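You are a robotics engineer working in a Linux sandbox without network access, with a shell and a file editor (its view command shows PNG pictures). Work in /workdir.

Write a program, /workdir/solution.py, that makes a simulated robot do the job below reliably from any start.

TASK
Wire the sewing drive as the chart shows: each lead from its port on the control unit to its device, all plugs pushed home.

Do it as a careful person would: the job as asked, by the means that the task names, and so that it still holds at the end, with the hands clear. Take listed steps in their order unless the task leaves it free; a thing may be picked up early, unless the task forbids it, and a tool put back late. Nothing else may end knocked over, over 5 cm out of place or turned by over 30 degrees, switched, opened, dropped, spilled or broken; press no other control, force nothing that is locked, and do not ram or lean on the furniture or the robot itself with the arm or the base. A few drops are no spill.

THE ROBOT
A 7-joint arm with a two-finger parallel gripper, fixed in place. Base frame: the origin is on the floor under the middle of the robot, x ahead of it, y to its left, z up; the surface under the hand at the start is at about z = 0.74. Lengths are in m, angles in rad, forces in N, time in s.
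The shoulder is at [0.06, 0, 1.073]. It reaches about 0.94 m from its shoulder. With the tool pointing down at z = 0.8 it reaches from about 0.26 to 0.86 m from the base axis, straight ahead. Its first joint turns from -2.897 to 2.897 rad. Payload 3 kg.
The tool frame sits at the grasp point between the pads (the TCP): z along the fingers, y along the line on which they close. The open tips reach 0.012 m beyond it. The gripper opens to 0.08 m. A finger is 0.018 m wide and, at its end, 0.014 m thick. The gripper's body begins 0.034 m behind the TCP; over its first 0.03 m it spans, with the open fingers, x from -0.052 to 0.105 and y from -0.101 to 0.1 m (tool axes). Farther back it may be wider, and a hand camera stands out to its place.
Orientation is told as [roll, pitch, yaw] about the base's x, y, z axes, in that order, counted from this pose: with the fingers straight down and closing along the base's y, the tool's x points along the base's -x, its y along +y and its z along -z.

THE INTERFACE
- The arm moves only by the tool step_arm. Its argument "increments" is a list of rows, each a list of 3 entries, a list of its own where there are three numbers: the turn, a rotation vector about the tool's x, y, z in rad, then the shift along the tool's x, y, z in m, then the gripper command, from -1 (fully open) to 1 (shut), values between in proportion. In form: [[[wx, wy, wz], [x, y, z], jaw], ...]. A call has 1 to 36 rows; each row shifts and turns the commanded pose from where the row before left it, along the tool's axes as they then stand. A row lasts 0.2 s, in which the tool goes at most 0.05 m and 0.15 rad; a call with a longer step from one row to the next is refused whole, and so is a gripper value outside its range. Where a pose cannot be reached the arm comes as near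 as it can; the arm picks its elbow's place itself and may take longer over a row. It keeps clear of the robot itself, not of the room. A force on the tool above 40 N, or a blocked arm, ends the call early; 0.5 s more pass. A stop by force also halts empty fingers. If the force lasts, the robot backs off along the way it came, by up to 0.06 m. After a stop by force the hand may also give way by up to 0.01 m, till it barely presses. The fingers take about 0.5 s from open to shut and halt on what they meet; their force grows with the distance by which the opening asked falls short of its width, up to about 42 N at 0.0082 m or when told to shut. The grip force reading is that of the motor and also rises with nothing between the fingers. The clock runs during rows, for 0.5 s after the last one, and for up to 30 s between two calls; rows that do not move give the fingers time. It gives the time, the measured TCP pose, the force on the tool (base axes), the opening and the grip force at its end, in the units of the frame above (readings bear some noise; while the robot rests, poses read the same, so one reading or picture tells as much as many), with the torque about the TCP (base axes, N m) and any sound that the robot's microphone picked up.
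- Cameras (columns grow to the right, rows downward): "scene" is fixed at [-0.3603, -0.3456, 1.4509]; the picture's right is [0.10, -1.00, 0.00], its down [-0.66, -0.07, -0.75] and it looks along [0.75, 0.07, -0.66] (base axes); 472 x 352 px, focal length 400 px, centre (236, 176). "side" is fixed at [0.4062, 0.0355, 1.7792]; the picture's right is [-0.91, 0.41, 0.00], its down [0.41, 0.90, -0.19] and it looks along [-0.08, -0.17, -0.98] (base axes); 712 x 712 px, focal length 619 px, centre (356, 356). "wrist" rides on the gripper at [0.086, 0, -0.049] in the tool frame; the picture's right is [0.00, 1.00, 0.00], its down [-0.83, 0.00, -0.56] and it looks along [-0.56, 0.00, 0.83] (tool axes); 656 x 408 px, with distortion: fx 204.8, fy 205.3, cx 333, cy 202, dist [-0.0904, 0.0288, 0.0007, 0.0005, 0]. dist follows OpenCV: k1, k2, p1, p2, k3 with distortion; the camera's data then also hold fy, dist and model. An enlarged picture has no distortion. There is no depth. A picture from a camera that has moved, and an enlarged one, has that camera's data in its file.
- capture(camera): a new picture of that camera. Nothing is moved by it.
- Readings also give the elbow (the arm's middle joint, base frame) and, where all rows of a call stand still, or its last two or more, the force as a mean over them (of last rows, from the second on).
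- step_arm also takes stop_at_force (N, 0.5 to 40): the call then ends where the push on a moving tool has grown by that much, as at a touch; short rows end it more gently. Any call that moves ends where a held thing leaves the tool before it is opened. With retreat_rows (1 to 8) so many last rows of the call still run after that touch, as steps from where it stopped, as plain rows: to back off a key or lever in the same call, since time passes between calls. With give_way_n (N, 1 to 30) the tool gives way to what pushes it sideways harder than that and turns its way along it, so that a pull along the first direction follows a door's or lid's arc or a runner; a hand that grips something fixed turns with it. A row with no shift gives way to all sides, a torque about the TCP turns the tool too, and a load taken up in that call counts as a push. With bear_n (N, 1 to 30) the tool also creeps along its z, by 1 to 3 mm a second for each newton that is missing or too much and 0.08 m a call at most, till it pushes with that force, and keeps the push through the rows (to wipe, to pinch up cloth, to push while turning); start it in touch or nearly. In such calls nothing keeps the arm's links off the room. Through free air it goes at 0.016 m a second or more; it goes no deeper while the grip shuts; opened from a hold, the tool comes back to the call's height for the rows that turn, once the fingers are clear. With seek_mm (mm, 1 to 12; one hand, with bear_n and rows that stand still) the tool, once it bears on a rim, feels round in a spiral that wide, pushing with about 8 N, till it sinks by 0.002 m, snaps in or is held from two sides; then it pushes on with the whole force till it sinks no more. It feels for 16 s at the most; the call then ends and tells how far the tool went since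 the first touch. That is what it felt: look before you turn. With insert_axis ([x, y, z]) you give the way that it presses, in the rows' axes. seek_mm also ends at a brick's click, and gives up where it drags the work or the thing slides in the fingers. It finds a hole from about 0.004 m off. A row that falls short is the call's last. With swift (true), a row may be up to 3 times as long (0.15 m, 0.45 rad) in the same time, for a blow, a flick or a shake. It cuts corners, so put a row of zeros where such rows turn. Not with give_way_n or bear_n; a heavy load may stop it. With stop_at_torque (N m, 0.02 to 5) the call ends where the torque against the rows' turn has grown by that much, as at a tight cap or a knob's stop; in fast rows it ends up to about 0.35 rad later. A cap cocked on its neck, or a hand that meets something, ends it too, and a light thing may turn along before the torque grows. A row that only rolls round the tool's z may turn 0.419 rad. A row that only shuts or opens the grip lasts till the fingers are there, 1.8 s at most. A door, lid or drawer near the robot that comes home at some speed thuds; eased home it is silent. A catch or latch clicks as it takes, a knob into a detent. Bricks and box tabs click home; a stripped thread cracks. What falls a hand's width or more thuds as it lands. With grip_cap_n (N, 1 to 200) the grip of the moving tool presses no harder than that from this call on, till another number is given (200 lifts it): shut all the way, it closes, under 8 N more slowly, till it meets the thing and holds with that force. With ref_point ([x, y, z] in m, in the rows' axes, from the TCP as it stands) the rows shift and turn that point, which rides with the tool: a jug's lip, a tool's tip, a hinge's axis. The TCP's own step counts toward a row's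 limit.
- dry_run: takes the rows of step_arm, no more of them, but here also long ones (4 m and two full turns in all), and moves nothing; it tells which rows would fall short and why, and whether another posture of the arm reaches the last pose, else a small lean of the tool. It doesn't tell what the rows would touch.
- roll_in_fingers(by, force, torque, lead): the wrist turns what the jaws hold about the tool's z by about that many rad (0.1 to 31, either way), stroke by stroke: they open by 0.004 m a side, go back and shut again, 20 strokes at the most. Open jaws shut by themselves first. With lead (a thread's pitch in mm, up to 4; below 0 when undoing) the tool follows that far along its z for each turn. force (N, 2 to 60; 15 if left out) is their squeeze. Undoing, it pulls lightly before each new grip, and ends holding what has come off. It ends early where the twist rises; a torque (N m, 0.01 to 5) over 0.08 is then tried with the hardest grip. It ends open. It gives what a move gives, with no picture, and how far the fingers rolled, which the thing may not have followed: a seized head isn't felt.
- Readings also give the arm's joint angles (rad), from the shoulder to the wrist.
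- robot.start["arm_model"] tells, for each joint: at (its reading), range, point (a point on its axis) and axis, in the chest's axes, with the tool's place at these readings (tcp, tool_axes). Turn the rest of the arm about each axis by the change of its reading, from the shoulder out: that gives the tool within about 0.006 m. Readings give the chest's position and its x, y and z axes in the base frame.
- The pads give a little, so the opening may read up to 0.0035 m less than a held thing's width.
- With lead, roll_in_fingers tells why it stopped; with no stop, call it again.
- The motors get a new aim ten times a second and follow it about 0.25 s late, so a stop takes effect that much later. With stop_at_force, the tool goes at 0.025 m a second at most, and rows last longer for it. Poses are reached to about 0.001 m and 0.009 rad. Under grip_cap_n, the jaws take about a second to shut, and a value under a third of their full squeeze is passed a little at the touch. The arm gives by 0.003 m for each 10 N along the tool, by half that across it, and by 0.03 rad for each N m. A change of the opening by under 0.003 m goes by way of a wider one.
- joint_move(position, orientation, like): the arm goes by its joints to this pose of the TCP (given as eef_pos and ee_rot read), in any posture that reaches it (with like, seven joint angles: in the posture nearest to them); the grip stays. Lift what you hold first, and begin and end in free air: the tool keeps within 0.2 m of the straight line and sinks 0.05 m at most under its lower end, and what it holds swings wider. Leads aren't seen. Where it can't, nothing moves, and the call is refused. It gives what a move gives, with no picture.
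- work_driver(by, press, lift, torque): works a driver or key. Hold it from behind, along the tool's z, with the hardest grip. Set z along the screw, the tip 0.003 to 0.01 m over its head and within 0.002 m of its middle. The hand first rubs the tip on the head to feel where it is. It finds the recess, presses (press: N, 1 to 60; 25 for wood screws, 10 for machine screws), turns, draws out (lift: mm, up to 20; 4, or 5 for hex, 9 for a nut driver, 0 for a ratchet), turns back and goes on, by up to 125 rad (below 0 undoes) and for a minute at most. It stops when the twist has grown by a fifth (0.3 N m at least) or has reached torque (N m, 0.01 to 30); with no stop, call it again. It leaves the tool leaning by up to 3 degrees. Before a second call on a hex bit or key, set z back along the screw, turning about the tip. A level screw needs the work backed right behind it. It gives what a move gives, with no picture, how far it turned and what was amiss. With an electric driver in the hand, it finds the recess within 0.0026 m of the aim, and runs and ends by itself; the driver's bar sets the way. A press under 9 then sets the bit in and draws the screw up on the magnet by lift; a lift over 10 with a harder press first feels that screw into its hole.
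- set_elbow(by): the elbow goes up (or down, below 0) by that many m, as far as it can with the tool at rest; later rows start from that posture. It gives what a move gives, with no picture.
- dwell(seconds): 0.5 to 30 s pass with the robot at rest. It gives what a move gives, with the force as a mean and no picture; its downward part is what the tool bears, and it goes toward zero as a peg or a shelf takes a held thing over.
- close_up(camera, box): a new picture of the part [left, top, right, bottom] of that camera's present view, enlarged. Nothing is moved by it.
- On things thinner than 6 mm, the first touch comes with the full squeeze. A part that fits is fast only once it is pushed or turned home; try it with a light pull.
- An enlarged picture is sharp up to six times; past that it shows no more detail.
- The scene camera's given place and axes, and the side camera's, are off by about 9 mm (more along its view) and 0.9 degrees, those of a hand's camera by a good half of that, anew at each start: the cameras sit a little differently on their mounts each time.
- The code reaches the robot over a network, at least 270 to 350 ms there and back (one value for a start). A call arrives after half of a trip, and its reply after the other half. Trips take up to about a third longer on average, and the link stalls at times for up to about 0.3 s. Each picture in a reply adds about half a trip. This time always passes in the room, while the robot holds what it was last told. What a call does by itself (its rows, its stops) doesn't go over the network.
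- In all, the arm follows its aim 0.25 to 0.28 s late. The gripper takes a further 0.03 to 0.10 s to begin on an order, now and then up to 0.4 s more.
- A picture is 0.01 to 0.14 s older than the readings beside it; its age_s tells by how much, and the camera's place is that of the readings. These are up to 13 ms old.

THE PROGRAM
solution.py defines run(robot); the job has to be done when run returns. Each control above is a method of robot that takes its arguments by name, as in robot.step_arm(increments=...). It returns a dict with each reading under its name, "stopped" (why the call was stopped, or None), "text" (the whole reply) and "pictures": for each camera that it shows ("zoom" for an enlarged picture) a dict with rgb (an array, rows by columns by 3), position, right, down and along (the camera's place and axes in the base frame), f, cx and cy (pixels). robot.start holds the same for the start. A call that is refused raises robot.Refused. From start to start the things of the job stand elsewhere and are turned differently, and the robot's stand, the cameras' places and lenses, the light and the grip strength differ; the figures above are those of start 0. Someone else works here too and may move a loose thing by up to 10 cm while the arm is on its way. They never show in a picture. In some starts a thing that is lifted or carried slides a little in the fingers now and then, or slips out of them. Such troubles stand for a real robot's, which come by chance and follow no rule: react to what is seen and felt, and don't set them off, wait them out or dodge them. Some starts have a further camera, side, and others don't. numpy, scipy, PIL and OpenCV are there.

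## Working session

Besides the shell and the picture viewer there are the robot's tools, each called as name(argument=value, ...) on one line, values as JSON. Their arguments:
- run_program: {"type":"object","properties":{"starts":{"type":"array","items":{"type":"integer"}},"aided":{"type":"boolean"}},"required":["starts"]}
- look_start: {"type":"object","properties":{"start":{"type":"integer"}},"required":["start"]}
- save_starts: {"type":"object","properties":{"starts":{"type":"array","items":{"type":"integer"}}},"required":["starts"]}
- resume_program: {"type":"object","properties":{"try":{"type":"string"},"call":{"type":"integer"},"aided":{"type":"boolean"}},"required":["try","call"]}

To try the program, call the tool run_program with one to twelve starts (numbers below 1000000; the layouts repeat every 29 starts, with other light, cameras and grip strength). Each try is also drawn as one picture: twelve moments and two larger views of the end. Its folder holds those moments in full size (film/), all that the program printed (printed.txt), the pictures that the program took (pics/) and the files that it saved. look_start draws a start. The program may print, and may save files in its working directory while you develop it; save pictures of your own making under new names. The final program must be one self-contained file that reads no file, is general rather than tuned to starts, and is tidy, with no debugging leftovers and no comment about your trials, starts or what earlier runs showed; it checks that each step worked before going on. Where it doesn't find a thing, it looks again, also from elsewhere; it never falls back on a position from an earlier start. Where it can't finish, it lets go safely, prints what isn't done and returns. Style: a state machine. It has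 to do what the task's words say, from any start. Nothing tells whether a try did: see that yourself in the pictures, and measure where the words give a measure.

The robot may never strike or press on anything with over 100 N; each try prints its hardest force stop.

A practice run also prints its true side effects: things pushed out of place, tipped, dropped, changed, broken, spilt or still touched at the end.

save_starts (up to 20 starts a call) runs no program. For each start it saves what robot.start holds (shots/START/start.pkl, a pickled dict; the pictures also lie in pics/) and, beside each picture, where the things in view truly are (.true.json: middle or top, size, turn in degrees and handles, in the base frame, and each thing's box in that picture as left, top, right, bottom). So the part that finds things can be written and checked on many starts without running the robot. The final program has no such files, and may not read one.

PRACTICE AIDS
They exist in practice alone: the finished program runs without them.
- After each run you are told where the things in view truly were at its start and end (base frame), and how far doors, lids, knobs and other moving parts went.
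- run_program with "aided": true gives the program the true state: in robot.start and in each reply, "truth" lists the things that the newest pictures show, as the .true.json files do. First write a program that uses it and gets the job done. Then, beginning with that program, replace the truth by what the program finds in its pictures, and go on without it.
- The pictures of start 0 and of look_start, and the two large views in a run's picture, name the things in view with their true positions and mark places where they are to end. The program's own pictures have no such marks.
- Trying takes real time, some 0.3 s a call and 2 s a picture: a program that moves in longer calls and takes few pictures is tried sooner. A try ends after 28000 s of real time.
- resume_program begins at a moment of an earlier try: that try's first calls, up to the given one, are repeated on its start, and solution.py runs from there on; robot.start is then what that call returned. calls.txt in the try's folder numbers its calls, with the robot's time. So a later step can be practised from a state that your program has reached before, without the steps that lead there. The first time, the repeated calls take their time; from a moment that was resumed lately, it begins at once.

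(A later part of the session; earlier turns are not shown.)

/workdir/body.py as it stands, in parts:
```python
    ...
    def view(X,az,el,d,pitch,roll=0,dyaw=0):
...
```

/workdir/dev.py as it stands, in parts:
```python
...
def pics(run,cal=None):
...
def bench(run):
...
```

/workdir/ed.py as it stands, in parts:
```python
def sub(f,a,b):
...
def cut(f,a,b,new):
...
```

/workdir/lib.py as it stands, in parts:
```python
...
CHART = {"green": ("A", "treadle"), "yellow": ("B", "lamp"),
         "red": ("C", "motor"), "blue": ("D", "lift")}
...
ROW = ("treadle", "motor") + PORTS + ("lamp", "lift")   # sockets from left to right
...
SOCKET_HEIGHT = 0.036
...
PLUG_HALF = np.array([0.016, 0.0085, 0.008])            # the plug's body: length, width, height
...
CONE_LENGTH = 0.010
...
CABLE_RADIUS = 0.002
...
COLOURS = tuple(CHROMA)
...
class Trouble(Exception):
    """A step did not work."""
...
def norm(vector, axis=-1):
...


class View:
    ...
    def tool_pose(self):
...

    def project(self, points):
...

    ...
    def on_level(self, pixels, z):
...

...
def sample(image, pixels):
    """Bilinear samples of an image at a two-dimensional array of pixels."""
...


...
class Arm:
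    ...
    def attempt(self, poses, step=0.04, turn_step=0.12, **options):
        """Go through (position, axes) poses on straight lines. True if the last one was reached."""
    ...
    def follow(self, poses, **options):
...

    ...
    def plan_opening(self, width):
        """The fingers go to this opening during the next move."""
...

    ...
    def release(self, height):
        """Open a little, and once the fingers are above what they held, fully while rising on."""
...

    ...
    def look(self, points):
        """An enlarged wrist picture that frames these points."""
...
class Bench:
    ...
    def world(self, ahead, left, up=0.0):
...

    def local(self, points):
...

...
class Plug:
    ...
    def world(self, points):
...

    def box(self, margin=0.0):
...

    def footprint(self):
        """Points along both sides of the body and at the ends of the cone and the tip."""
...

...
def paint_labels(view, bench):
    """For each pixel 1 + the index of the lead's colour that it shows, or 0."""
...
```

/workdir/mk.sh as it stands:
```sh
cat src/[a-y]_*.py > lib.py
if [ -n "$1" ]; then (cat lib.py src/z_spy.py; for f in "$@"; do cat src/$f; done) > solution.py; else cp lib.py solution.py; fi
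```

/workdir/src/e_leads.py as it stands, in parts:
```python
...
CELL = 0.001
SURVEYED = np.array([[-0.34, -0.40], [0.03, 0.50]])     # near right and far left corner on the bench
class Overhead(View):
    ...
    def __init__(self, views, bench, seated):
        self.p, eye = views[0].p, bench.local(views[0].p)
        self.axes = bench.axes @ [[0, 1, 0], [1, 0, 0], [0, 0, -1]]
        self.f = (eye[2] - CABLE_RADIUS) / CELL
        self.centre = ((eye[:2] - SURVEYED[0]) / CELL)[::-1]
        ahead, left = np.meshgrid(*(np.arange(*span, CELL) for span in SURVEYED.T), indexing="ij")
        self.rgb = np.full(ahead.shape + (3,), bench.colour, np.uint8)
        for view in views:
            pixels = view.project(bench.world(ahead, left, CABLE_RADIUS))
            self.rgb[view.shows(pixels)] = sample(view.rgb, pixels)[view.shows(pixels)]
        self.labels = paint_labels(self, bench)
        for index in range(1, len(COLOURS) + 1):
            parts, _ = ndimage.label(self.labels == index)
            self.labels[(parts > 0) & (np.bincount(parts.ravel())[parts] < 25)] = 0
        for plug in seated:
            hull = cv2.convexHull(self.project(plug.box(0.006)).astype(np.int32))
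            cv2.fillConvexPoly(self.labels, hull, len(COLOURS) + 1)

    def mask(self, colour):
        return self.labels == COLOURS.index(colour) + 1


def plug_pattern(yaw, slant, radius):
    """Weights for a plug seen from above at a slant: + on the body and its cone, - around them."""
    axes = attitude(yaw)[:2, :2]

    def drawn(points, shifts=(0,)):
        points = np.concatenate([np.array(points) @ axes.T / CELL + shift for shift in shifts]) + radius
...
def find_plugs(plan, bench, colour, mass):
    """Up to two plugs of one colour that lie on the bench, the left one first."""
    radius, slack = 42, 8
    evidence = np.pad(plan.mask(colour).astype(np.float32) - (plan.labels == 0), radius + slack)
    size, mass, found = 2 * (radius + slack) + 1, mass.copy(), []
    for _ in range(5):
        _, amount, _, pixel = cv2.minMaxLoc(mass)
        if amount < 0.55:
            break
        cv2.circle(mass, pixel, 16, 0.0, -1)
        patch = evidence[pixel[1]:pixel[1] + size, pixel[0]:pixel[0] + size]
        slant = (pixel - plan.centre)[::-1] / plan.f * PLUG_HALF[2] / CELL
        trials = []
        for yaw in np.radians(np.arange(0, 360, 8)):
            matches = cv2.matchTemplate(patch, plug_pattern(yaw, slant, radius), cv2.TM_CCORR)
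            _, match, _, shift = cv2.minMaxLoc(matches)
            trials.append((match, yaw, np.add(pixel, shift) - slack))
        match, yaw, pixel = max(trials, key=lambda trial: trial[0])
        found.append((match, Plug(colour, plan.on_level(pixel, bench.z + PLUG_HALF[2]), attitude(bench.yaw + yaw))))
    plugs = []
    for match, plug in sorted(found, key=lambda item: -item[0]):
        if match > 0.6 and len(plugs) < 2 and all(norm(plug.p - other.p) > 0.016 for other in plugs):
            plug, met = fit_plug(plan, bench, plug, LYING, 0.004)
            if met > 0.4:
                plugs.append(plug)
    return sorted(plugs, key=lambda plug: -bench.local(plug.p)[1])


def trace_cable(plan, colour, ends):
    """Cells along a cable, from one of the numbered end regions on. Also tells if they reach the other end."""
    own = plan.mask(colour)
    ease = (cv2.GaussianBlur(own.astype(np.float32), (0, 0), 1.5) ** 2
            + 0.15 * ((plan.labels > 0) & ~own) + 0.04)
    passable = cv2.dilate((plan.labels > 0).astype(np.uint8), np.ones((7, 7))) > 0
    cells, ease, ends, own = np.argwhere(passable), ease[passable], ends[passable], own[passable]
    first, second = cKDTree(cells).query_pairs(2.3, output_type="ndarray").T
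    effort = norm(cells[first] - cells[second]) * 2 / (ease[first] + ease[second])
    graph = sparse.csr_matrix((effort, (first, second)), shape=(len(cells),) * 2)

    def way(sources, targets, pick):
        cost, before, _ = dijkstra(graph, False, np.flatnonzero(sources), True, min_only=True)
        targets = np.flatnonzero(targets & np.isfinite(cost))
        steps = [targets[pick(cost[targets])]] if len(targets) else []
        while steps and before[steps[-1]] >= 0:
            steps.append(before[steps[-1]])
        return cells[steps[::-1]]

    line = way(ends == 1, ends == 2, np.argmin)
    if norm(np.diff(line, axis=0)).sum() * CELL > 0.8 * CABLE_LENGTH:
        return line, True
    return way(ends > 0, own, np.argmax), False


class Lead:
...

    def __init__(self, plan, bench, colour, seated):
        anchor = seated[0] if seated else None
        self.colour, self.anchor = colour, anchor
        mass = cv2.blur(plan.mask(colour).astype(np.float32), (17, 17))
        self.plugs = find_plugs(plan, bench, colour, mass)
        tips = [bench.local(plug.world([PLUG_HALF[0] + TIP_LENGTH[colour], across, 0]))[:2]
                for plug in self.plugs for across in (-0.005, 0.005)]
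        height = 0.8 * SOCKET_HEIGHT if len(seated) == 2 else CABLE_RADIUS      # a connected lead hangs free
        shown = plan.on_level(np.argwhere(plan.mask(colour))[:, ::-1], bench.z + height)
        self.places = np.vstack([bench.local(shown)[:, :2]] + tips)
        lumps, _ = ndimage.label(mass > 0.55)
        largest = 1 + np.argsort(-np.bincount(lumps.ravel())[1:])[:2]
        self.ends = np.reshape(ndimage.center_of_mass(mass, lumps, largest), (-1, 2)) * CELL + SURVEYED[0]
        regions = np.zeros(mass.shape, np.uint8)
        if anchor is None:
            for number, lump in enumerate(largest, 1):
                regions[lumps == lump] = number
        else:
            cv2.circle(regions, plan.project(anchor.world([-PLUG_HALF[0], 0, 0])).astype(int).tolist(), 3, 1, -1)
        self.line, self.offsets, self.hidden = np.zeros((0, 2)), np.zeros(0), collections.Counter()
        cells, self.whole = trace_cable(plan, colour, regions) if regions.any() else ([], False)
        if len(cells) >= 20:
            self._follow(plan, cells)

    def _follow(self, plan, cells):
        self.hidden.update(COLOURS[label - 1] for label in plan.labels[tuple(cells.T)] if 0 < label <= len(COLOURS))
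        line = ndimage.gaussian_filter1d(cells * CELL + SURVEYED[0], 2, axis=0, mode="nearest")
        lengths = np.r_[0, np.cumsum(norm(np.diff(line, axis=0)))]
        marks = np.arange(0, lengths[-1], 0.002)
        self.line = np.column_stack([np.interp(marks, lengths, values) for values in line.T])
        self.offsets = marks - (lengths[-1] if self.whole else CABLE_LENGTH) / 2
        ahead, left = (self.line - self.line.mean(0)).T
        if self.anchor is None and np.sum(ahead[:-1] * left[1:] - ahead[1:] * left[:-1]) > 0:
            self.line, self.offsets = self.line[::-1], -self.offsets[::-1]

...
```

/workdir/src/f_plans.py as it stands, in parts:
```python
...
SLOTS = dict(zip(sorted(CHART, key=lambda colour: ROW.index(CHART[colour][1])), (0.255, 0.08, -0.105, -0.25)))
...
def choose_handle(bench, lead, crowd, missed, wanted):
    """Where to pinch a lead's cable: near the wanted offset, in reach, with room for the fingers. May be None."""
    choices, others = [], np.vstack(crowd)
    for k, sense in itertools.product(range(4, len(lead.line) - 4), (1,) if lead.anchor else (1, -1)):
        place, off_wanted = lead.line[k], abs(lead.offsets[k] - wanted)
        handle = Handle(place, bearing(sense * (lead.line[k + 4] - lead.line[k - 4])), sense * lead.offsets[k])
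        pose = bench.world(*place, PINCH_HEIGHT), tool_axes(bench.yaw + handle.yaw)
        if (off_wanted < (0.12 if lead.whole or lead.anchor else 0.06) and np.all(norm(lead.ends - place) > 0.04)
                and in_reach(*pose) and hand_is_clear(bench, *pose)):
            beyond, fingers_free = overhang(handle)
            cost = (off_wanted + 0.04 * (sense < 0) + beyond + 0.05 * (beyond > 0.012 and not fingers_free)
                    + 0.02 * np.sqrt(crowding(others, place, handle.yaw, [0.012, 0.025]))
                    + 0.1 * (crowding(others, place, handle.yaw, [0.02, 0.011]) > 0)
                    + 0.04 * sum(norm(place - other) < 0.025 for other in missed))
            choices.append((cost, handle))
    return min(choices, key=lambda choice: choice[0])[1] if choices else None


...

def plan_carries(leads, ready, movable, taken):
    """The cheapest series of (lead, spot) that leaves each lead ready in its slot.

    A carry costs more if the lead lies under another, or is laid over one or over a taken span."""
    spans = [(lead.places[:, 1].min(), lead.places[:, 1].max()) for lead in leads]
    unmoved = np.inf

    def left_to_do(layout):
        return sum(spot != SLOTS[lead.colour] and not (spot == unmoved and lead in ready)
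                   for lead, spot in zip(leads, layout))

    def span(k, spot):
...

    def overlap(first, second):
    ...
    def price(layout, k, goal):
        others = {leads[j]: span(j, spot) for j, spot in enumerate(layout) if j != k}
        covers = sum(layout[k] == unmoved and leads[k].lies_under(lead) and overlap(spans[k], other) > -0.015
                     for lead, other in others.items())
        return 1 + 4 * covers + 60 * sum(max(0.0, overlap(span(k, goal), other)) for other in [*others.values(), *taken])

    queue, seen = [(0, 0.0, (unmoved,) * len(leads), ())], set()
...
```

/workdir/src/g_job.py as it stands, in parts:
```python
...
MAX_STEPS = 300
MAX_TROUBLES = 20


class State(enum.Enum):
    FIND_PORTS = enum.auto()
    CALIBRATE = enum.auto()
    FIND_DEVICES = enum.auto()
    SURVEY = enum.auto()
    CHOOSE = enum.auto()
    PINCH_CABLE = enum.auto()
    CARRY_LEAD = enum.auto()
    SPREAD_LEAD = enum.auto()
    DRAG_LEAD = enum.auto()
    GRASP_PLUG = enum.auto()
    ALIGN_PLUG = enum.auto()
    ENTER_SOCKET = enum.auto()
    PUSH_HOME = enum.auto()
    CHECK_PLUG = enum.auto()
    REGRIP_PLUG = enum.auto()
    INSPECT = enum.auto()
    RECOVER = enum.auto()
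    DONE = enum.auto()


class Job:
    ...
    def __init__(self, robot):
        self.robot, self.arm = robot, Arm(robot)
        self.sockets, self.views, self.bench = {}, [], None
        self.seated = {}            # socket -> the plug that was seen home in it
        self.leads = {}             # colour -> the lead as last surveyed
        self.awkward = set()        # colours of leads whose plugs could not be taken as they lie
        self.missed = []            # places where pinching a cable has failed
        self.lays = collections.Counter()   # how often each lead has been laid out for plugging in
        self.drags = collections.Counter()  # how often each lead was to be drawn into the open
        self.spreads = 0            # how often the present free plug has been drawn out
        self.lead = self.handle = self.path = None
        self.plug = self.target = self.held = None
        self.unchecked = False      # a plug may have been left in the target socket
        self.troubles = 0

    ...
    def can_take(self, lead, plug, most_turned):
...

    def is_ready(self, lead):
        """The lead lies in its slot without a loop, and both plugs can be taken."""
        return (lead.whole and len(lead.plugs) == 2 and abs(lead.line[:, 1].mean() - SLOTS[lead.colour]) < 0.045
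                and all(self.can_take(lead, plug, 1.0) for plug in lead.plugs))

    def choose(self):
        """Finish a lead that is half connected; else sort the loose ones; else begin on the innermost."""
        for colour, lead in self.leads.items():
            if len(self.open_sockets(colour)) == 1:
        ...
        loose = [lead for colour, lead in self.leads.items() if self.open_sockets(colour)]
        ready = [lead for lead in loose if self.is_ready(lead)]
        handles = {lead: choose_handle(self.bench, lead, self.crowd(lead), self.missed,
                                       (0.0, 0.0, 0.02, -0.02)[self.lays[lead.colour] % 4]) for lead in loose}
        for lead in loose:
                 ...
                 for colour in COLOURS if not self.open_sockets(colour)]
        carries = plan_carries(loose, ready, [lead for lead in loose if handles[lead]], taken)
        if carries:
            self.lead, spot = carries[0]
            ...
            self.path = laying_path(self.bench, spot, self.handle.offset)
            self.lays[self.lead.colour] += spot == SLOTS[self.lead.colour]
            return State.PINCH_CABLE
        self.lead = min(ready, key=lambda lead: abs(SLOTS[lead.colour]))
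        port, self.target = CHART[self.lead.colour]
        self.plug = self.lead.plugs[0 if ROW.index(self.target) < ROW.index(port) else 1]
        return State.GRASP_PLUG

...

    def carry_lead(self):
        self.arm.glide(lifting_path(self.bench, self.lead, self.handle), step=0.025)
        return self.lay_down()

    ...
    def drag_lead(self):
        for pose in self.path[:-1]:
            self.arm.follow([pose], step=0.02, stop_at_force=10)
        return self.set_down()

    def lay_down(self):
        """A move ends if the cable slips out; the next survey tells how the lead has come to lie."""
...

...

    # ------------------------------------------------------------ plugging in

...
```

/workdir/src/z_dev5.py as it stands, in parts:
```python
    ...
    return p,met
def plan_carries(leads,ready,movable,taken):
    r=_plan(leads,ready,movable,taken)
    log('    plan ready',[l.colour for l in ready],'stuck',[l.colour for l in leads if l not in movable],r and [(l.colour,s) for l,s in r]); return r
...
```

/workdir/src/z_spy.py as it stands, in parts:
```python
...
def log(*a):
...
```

View /workdir/v/a.jpg

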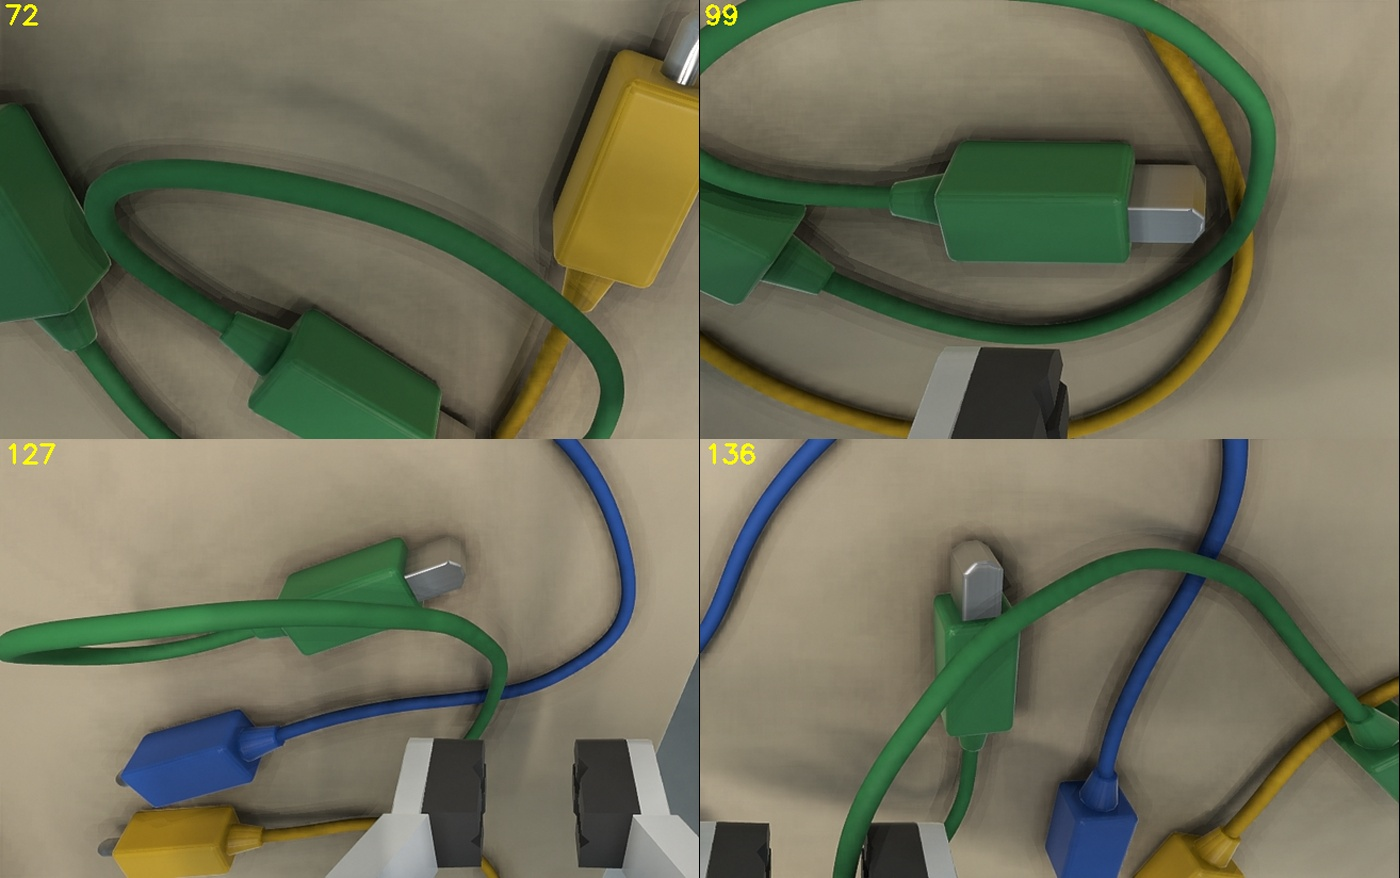

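```bash
cd /workdir; cat > /tmp/e7.py <<'EOF'
from ed import *
E='src/e_leads.py'; F='src/f_plans.py'; G='src/g_job.py'
sub(E,'''        for plug in seated:
            hull = cv2.convexHull(self.project(plug.box(0.006)).astype(np.int32))
            cv2.fillConvexPoly(self.labels, hull, len(COLOURS) + 1)

    def mask(self, colour):
        return self.labels == COLOURS.index(colour) + 1
''','''        for plug in seated:
            self.cover(self.labels, plug.box(0.006), len(COLOURS) + 1)
        self.clusters, _ = ndimage.label(cv2.dilate((self.labels > 0).astype(np.uint8), np.ones((7, 7))))

    def mask(self, colour):
        return self.labels == COLOURS.index(colour) + 1

    def cover(self, image, points, value):
        cv2.fillConvexPoly(image, cv2.convexHull(self.project(points).astype(np.int32)), value)

    def mark(self, image, point, value):
        cv2.circle(image, self.project(point).astype(int).tolist(), 4, value, -1)
''')
sub(E,"return sorted(plugs, key=lambda plug: -bench.local(plug.p)[1])","return sorted(plugs, key=lambda plug: -bench.local(plug.world([-0.04, 0, 0]))[1])")
sub(E,'''    """Up to two plugs of one colour that lie on the bench, the left one first."""''','''    """Up to two plugs of one colour that lie on the bench, first the one whose cable leaves farther left."""''')
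sub(E,'''    """Cells along a cable, from one of the numbered end regions on. Also tells if they reach the other end."""
    own = plan.mask(colour)''','''    """Cells along a cable, from one end on, and whether they reach the other end.

    ends marks the two ends with 1 and 2, and cells to keep out of with -1."""
    own = plan.mask(colour)''')
sub(E,"    passable = cv2.dilate((plan.labels > 0).astype(np.uint8), np.ones((7, 7))) > 0\n","    passable = (plan.clusters > 0) & (ends >= 0)\n")
sub(E,'''    def way(sources, targets, pick):
        cost, before''','''    def way(sources, targets, pick):
        if not sources.any():
            return cells[:0]
        cost, before''')
cut(E,"    def __init__(self, plan, bench, colour, seated):","    def _follow(self",'''    def __init__(self, plan, bench, colour, seated):
        self.colour, self.anchor = colour, seated[0] if seated else None
        own = plan.mask(colour)
        mass = cv2.blur(own.astype(np.float32), (17, 17))
        self.plugs = find_plugs(plan, bench, colour, mass)
        self.line, self.offsets, self.hidden = np.zeros((0, 2)), np.zeros(0), collections.Counter()
        cells, self.whole = trace_cable(plan, colour, self._find_ends(plan, bench, mass))
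        if len(cells) >= 20:
            self._follow(plan, cells)
            own &= np.isin(plan.clusters, plan.clusters[tuple(cells.T)])
        height = 0.8 * SOCKET_HEIGHT if len(seated) == 2 else CABLE_RADIUS      # a connected lead hangs free
        shown = plan.on_level(np.argwhere(own)[:, ::-1], bench.z + height)
        self.places = bench.local(np.vstack([shown] + [plug.footprint() for plug in self.plugs]))[:, :2]

    def _find_ends(self, plan, bench, mass):
        """Set the places of the loose ends (plugs, or else the thickest lumps) and mark where the cable ends."""
        marks = np.zeros(mass.shape, np.int16)
        lumps, _ = ndimage.label(mass > 0.55)
        largest = 1 + np.argsort(-np.bincount(lumps.ravel())[1:])[:2]
        self.ends = np.reshape(ndimage.center_of_mass(mass, lumps, largest), (-1, 2)) * CELL + SURVEYED[0]
        if self.anchor is not None:
            plan.mark(marks, self.anchor.world([-PLUG_HALF[0], 0, 0]), 1)
        elif len(self.plugs) == 2:
            self.ends = bench.local([plug.p for plug in self.plugs])[:, :2]
            for plug in self.plugs:
                plan.cover(marks, plug.box(0.004), -1)
            for number, plug in enumerate(self.plugs, 1):
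                plan.mark(marks, plug.world([-PLUG_HALF[0] - CONE_LENGTH, 0, 0]), number)
        else:
            for number, lump in enumerate(largest, 1):
                marks[lumps == lump] = number
        return marks

''')
open(E,'a').write('''

# A strip across the fingertips, in the tool frame.
FINGER_STRIP = np.stack(np.broadcast_arrays(0.0, np.linspace(-0.1, 0.1, 401), np.linspace(-0.005, 0.015, 11)[:, None]), -1)


def hangs_on_hand(view, bench, colour):
    """Whether a cable crosses the strip at the fingertips, as thick as it looks from so near."""
    own = (paint_labels(view, bench) == COLOURS.index(colour) + 1).astype(np.float32)
    p, axes = view.tool_pose()
    widths = 0.2 * sample(own, view.project(p + FINGER_STRIP @ axes.T)).mean(1)
    return np.mean(widths > 1.3 * CABLE_RADIUS) > 0.7
''')
sub(F,"+ 0.04 * sum(norm(place - other)","+ 0.08 * sum(norm(place - other)")
sub(F,'''def plan_carries(leads, ready, movable, taken):
    """The cheapest series of (lead, spot) that leaves each lead ready in its slot.

    A carry costs more if the lead lies under another, or is laid over one or over a taken span."""''','''def plan_carries(leads, ready, movable, taken, care):
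    """The cheapest series of (lead, spot) that leaves each lead ready in its slot.

    A carry costs more, by the weight care, if the lead lies under another or is laid over one or
    over a taken span."""''')
sub(F,'''        return 1 + 4 * covers + 60 * sum(max(0.0, overlap(span(k, goal), other)) for other in [*others.values(), *taken])
''','''        overlaps = sum(max(0.0, overlap(span(k, goal), other)) for other in [*others.values(), *taken])
        return 1 + care * (4 * covers + 60 * overlaps)
''')
cut(G,"    def is_ready(self, lead):","    def choose(self):",'''    def first_plug(self, lead):
        """The plug with which to begin a loose lead, or None if the lead has to be laid in its slot first.

        Each carry curls a lead, so less is asked of one that has been laid out before."""
        lays, (port, device) = self.lays[lead.colour], CHART[lead.colour]
        if not len(lead.line) or abs(lead.places[:, 1].mean() - SLOTS[lead.colour]) > 0.045 + 0.01 * lays:
            return None
        plugs = lead.plugs[::1 if ROW.index(device) < ROW.index(port) else -1]
        usable = [plug for plug in plugs if self.can_take(lead, plug, 1.0 if lays < 2 else 2.0)]
        if usable and (lays >= 2 or lead.whole and len(plugs) == 2 and usable[0] is plugs[0] and lays + len(usable) >= 2):
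            return usable[0]
        return None

''')
sub(G,'''        ready = [lead for lead in loose if self.is_ready(lead)]
''','''        ready = [lead for lead in loose if self.first_plug(lead)]
''')
sub(G,'''(0.0, 0.0, 0.02, -0.02)[self.lays[lead.colour] % 4])''','''(0.0, 0.0, 0.04, -0.04, 0.08)[self.lays[lead.colour] % 5])''')
sub(G,'''        carries = plan_carries(loose, ready, [lead for lead in loose if handles[lead]], taken)
''','''        carries = plan_carries(loose, ready, [lead for lead in loose if handles[lead]], taken,
                               1.0 if self.carries < CAREFUL_CARRIES else 0.1)
''')
sub(G,'''            self.lays[self.lead.colour] += spot == SLOTS[self.lead.colour]
            return State.PINCH_CABLE
        self.lead = min(ready, key=lambda lead: abs(SLOTS[lead.colour]))
        port, self.target = CHART[self.lead.colour]
        self.plug = self.lead.plugs[0 if ROW.index(self.target) < ROW.index(port) else 1]
''','''            self.lays[self.lead.colour] += spot == SLOTS[self.lead.colour]
            return State.PINCH_CABLE
        self.lead = min(ready, key=lambda lead: abs(SLOTS[lead.colour]))
        self.plug, self.target = self.first_plug(self.lead), CHART[self.lead.colour][1]
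''')
sub(G,"MAX_TROUBLES = 20\n","MAX_TROUBLES = 20\nCAREFUL_CARRIES = 14\n")
sub(G,"        self.spreads = 0            # how","        self.carries = 0            # how many carries there have been in all\n        self.spreads = 0            # how")
sub(G,'''    def carry_lead(self):
''','''    def carry_lead(self):
        self.carries += 1
''')
sub(G,"    DRAG_LEAD = enum.auto()\n","    DRAG_LEAD = enum.auto()\n    RELEASE_LEAD = enum.auto()\n")
sub(G,'''            self.arm.follow([pose], step=0.02, stop_at_force=10)
        return self.set_down()''','''            self.arm.follow([pose], step=0.02, stop_at_force=10)
        return State.RELEASE_LEAD''')
cut(G,'''        return self.set_down()

    def set_down''',"    # ------------------------------------------------------------ plugging in",'''        return State.RELEASE_LEAD

    def release_lead(self):
        """Set the lead down and let go; if it has caught on the hand, go down and work the fingers again."""
        arm = self.arm
        self.awkward.discard(self.lead.colour)
        for _ in range(3):
            arm.attempt(self.path[-1:], step=0.005, stop_at_force=4)
            arm.release(0.14)
            self.held = None
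            if not hangs_on_hand(arm.look(arm.p + FINGER_STRIP @ arm.axes.T), self.bench, self.lead.colour):
                return State.SURVEY
            arm.plan_opening(0.012)
        raise Trouble("the %s lead has caught on the hand" % self.lead.colour)

''')
D='src/z_dev5.py'
sub(D,"def plan_carries(leads,ready,movable,taken):\n    r=_plan(leads,ready,movable,taken)","_hang=hangs_on_hand\ndef hangs_on_hand(*a):\n    r=_hang(*a)\n    if r: log('HANGS')\n    return r\ndef plan_carries(leads,ready,movable,taken,care):\n    r=_plan(leads,ready,movable,taken,care)")
EOF
cat ed.py; PYTHONPATH=. python3 /tmp/e7.py && sh mk.sh z_dev5.py; cat /tmp/off.py; cat /tmp/reg.py
```

```text
def sub(f,a,b):
    f='src/'+f; s=open(f).read(); assert s.count(a)==1,(f,a,s.count(a)); open(f,'w').write(s.replace(a,b))
def cut(f,a,b,new):
    f='src/'+f; s=open(f).read(); i=s.index(a); j=s.index(b,i) if b else len(s); open(f,'w').write(s[:i]+new+s[j:])
import sys; sys.path.insert(0,'/workdir')
import dev,lib,numpy as np,collections,time
for a in sys.argv[1:]:
    run,n,*seated=a.split(':'); run='runs/'+run.replace('/','_start'); n=int(n)-1; P=dev.pics(run); b,S=dev.bench(run)
    j=lib.Job.__new__(lib.Job); j.bench=b; j.sockets=S; j.awkward=set(); j.missed=[]; j.lays=collections.Counter(); j.drags=collections.Counter(); j.spreads=0; j.handle=j.path=None
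    j.seated={}
    for s in seated: j.seated[s]=j.plug_at(s,0)
    t=time.time(); plan=lib.Overhead([P[n],P[n+1]],b,j.seated.values())
    j.leads={c:lib.Lead(plan,b,c,[j.seated[e] for e in lib.CHART[c] if e in j.seated]) for c in lib.COLOURS}
    print(a,[(c,len(L.line)*2,L.whole,len(L.plugs)) for c,L in j.leads.items()])
    try: r=j.choose()
    except lib.Trouble as e: print(e); continue
    print('  ',r,j.lead.colour,j.handle,j.path and [(b.local(p).round(3).tolist(),round(lib.wrap(lib.bearing(-a[:,0])-b.yaw),2)) for p,a in j.path],round(time.time()-t,1))
import sys,glob; sys.path.insert(0,'/workdir')
import os; os.environ['OMP_NUM_THREADS']='1'; os.environ['OPENBLAS_NUM_THREADS']='1'
import dev,lib,numpy as np,cv2
cv2.setNumThreads(1)
from lib import *
from multiprocessing import Pool
def f(run):
    try: P=dev.pics(run); b,S=dev.bench(run)
    except Exception: return [],[]
    pairs=[n for n in sorted(P) if n+1 in P and b.local(P[n].p)[2]>0.35][:8:2]; E=[];bad=[]
    for n in pairs:
        o=Overhead([P[n],P[n+1]],b,[]); T=(P[n].truth or [])+(P[n+1].truth or [])
        for c in COLOURS:
            L=Lead(o,b,c,[]); ts=[np.array(t['centre']) for t in T if t['name']==c+' plug']
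            if len(L.plugs)!=2 or not L.whole: bad.append((run[5:],n,c,len(L.plugs),len(L.line)*2))
            E+=[(COLOURS.index(c),min(norm((p.p-t)[:2]) for t in ts)) for p in L.plugs if ts]
    return E,bad
R=Pool(8).map(f,sorted(sum([glob.glob('runs/%s*'%a) for a in sys.argv[1:]],[])))
E=np.array(sum([r[0] for r in R],[]))
for i,c in enumerate(COLOURS): print(c,(E[:,0]==i).sum(),(np.percentile(E[E[:,0]==i,1],[50,95,100])*1e3).round(1))
print(sum([r[1] for r in R],[]))Traceback (most recent call last):
  File "/tmp/e7.py", line 3, in <module>
    sub(E,'''        for plug in seated:
    ~~~^^^^^^^^^^^^^^^^^^^^^^^^^^^^^^^^^
                hull = cv2.convexHull(self.project(plug.box(0.006)).astype(np.int32))
                ^^^^^^^^^^^^^^^^^^^^^^^^^^^^^^^^^^^^^^^^^^^^^^^^^^^^^^^^^^^^^^^^^^^^^
    ...<15 lines>...
            cv2.circle(image, self.project(point).astype(int).tolist(), 4, value, -1)
            ^^^^^^^^^^^^^^^^^^^^^^^^^^^^^^^^^^^^^^^^^^^^^^^^^^^^^^^^^^^^^^^^^^^^^^^^^
    ''')
    ^^^^
  File "/workdir/ed.py", line 2, in sub
    f='src/'+f; s=open(f).read(); assert s.count(a)==1,(f,a,s.count(a)); open(f,'w').write(s.replace(a,b))
                  ~~~~^^^
FileNotFoundError: [Errno 2] No such file or directory: 'src/src/e_leads.py'
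```

```bash
cd /workdir; sed -i "s#'src/\([a-z]_[a-z0-9]*\.py\)'#'\1'#g" /tmp/e7.py; python3 - <<'EOF'
s=open('/tmp/e7.py').read()
a=s.index("        usable = [plug for plug in plugs"); b=s.index("        return None\n\n''')",a)
s=s[:a]+'''        if lays >= 2:
            return next((plug for plug in plugs if self.can_take(lead, plug, 2.0)), None)
        if lead.whole and len(plugs) == 2 and all(self.can_take(lead, plug, 1.0) for plug in plugs[:2 - lays]):
            return plugs[0]
'''+s[b:]
open('/tmp/e7.py','w').write(s)
EOF
PYTHONPATH=. python3 /tmp/e7.py && sh mk.sh z_dev5.py; sed -i 's/j.spreads=0;/j.spreads=0; j.carries=0;/' /tmp/off.py
python3 /tmp/off.py 021/49:39 021/50:155 021/50:193 021/50:211 021/50:230 021/50:249 021/43:208 021/43:69 021/37:128 021/57:136 | cut -c1-200
python3 - <<'EOF'
import dev,lib,numpy as np
P=dev.pics('runs/021_start43'); b,S=dev.bench('runs/021_start43')
for n in (42,56,57,60,127,136): print(n,lib.hangs_on_hand(P[n],b,'green'))
EOF
```

```text
021/49:39 [('green', 286, True, 2), ('yellow', 286, True, 2), ('red', 290, True, 2), ('blue', 288, True, 2)]
   State.PINCH_CABLE green Handle(place=array([-0.23707987, -0.00736533]), yaw=0.8794888193843406, offset=np.float64(0.0008319673178870668)) [([-0.09, 0.254, 0.261], 1.56), ([-0.096, 0.254, 0.191], 1.
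021/50:155 [('green', 284, True, 2), ('yellow', 284, True, 2), ('red', 286, True, 2), ('blue', 286, True, 2)]
   State.PINCH_CABLE yellow Handle(place=array([-0.21584087,  0.25686444]), yaw=1.5396729521585464, offset=np.float64(-0.00027851318565319527)) [([-0.09, -0.105, 0.26], 1.57), ([-0.096, -0.105, 0.19],
021/50:193 [('green', 284, True, 2), ('yellow', 284, True, 2), ('red', 286, True, 2), ('blue', 286, True, 2)]
   State.PINCH_CABLE blue Handle(place=array([-0.22154612, -0.24293605]), yaw=1.3233481883289115, offset=np.float64(0.00013639818976482476)) [([-0.09, -0.25, 0.26], 1.57), ([-0.096, -0.25, 0.19], 1.57
021/50:211 [('green', 284, True, 2), ('yellow', 284, True, 2), ('red', 286, True, 2), ('blue', 286, True, 2)]
   State.PINCH_CABLE green Handle(place=array([-0.21564457,  0.25617321]), yaw=1.6685234105371436, offset=np.float64(-0.00045503224943385656)) [([-0.09, 0.255, 0.26], 1.58), ([-0.096, 0.255, 0.19], 1.
021/50:230 [('green', 284, True, 2), ('yellow', 286, True, 2), ('red', 286, True, 2), ('blue', 286, True, 2)]
   State.PINCH_CABLE blue Handle(place=array([-0.22148106, -0.24298316]), yaw=1.3196629731501806, offset=np.float64(0.00010682900252748095)) [([-0.09, -0.25, 0.26], 1.57), ([-0.096, -0.25, 0.19], 1.57
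021/50:249 [('green', 258, False, 2), ('yellow', 286, True, 2), ('red', 286, True, 2), ('blue', 288, True, 2)]
   State.PINCH_CABLE green Handle(place=array([-0.21799058,  0.24659931]), yaw=1.612950482818001, offset=np.float64(-0.0)) [([-0.09, 0.255, 0.26], 1.57), ([-0.096, 0.255, 0.19], 1.57), ([-0.147, 0.255
021/43:208 [('green', 282, True, 2), ('yellow', 286, True, 2), ('red', 286, True, 2), ('blue', 288, True, 2)]
   State.PINCH_CABLE green Handle(place=array([-0.22399133,  0.25876553]), yaw=1.5105811310851582, offset=np.float64(0.0006974555306249464)) [([-0.09, 0.254, 0.261], 1.56), ([-0.096, 0.254, 0.191], 1.
021/43:69 [('green', 286, True, 2), ('yellow', 286, True, 2), ('red', 288, True, 2), ('blue', 288, True, 2)]
   State.PINCH_CABLE green Handle(place=array([-0.08738574,  0.38480253]), yaw=1.3622020004632815, offset=np.float64(0.05335453589887998)) [([-0.085, 0.2, 0.313], 1.07), ([-0.09, 0.203, 0.243], 1.07),
021/37:128 [('green', 284, True, 2), ('yellow', 284, True, 2), ('red', 288, True, 2), ('blue', 290, True, 2)]
   State.PINCH_CABLE blue Handle(place=array([-0.16689347,  0.0698832 ]), yaw=0.437094718137181, offset=np.float64(0.03837902919894255)) [([-0.084, -0.143, 0.298], 1.21), ([-0.089, -0.14, 0.228], 1.21
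021/57:136 [('green', 286, True, 2), ('yellow', 286, True, 2), ('red', 286, True, 2), ('blue', 286, True, 2)]
   State.PINCH_CABLE yellow Handle(place=array([-0.22426178, -0.10163234]), yaw=1.7436787281427817, offset=np.float64(0.00028709014011282785)) [([-0.09, 0.255, 0.26], 1.57), ([-0.096, 0.255, 0.19], 1.Traceback (most recent call last):
  File "<stdin>", line 3, in <module>
AttributeError: module 'lib' has no attribute 'hangs_on_hand'
```

```bash
cd /workdir; cat e_leads.py >> src/e_leads.py; rm e_leads.py; sh mk.sh z_dev5.py; python3 - <<'EOF'
import dev,lib,numpy as np
P=dev.pics('runs/021_start43'); b,S=dev.bench('runs/021_start43')
for n in (42,56,57,60,127,136): print(n,lib.hangs_on_hand(P[n],b,'green'))
EOF
sed -i 's/Pool(8)/Pool(2)/; s/\[:8:2\]/[:8:4]/' /tmp/reg.py; time python3 /tmp/reg.py 019 020
```

```text
42 True
56 True
57 True
60 True
127 False
136 True
green 88 [1.1 2.6 3.1]
yellow 85 [1.7 2.9 3.3]
red 86 [1.1 2.8 6. ]
blue 88 [1.9 2.6 3. ]
[('019_start23', 19, 'yellow', 1, 296), ('020_start0', 56, 'red', 2, 80), ('020_start15', 90, 'red', 2, 136), ('020_start21', 62, 'red', 0, 0), ('020_start28', 62, 'yellow', 0, 0)]
real	2m5.271s
user	3m23.864s
sys	0m8.658s
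```

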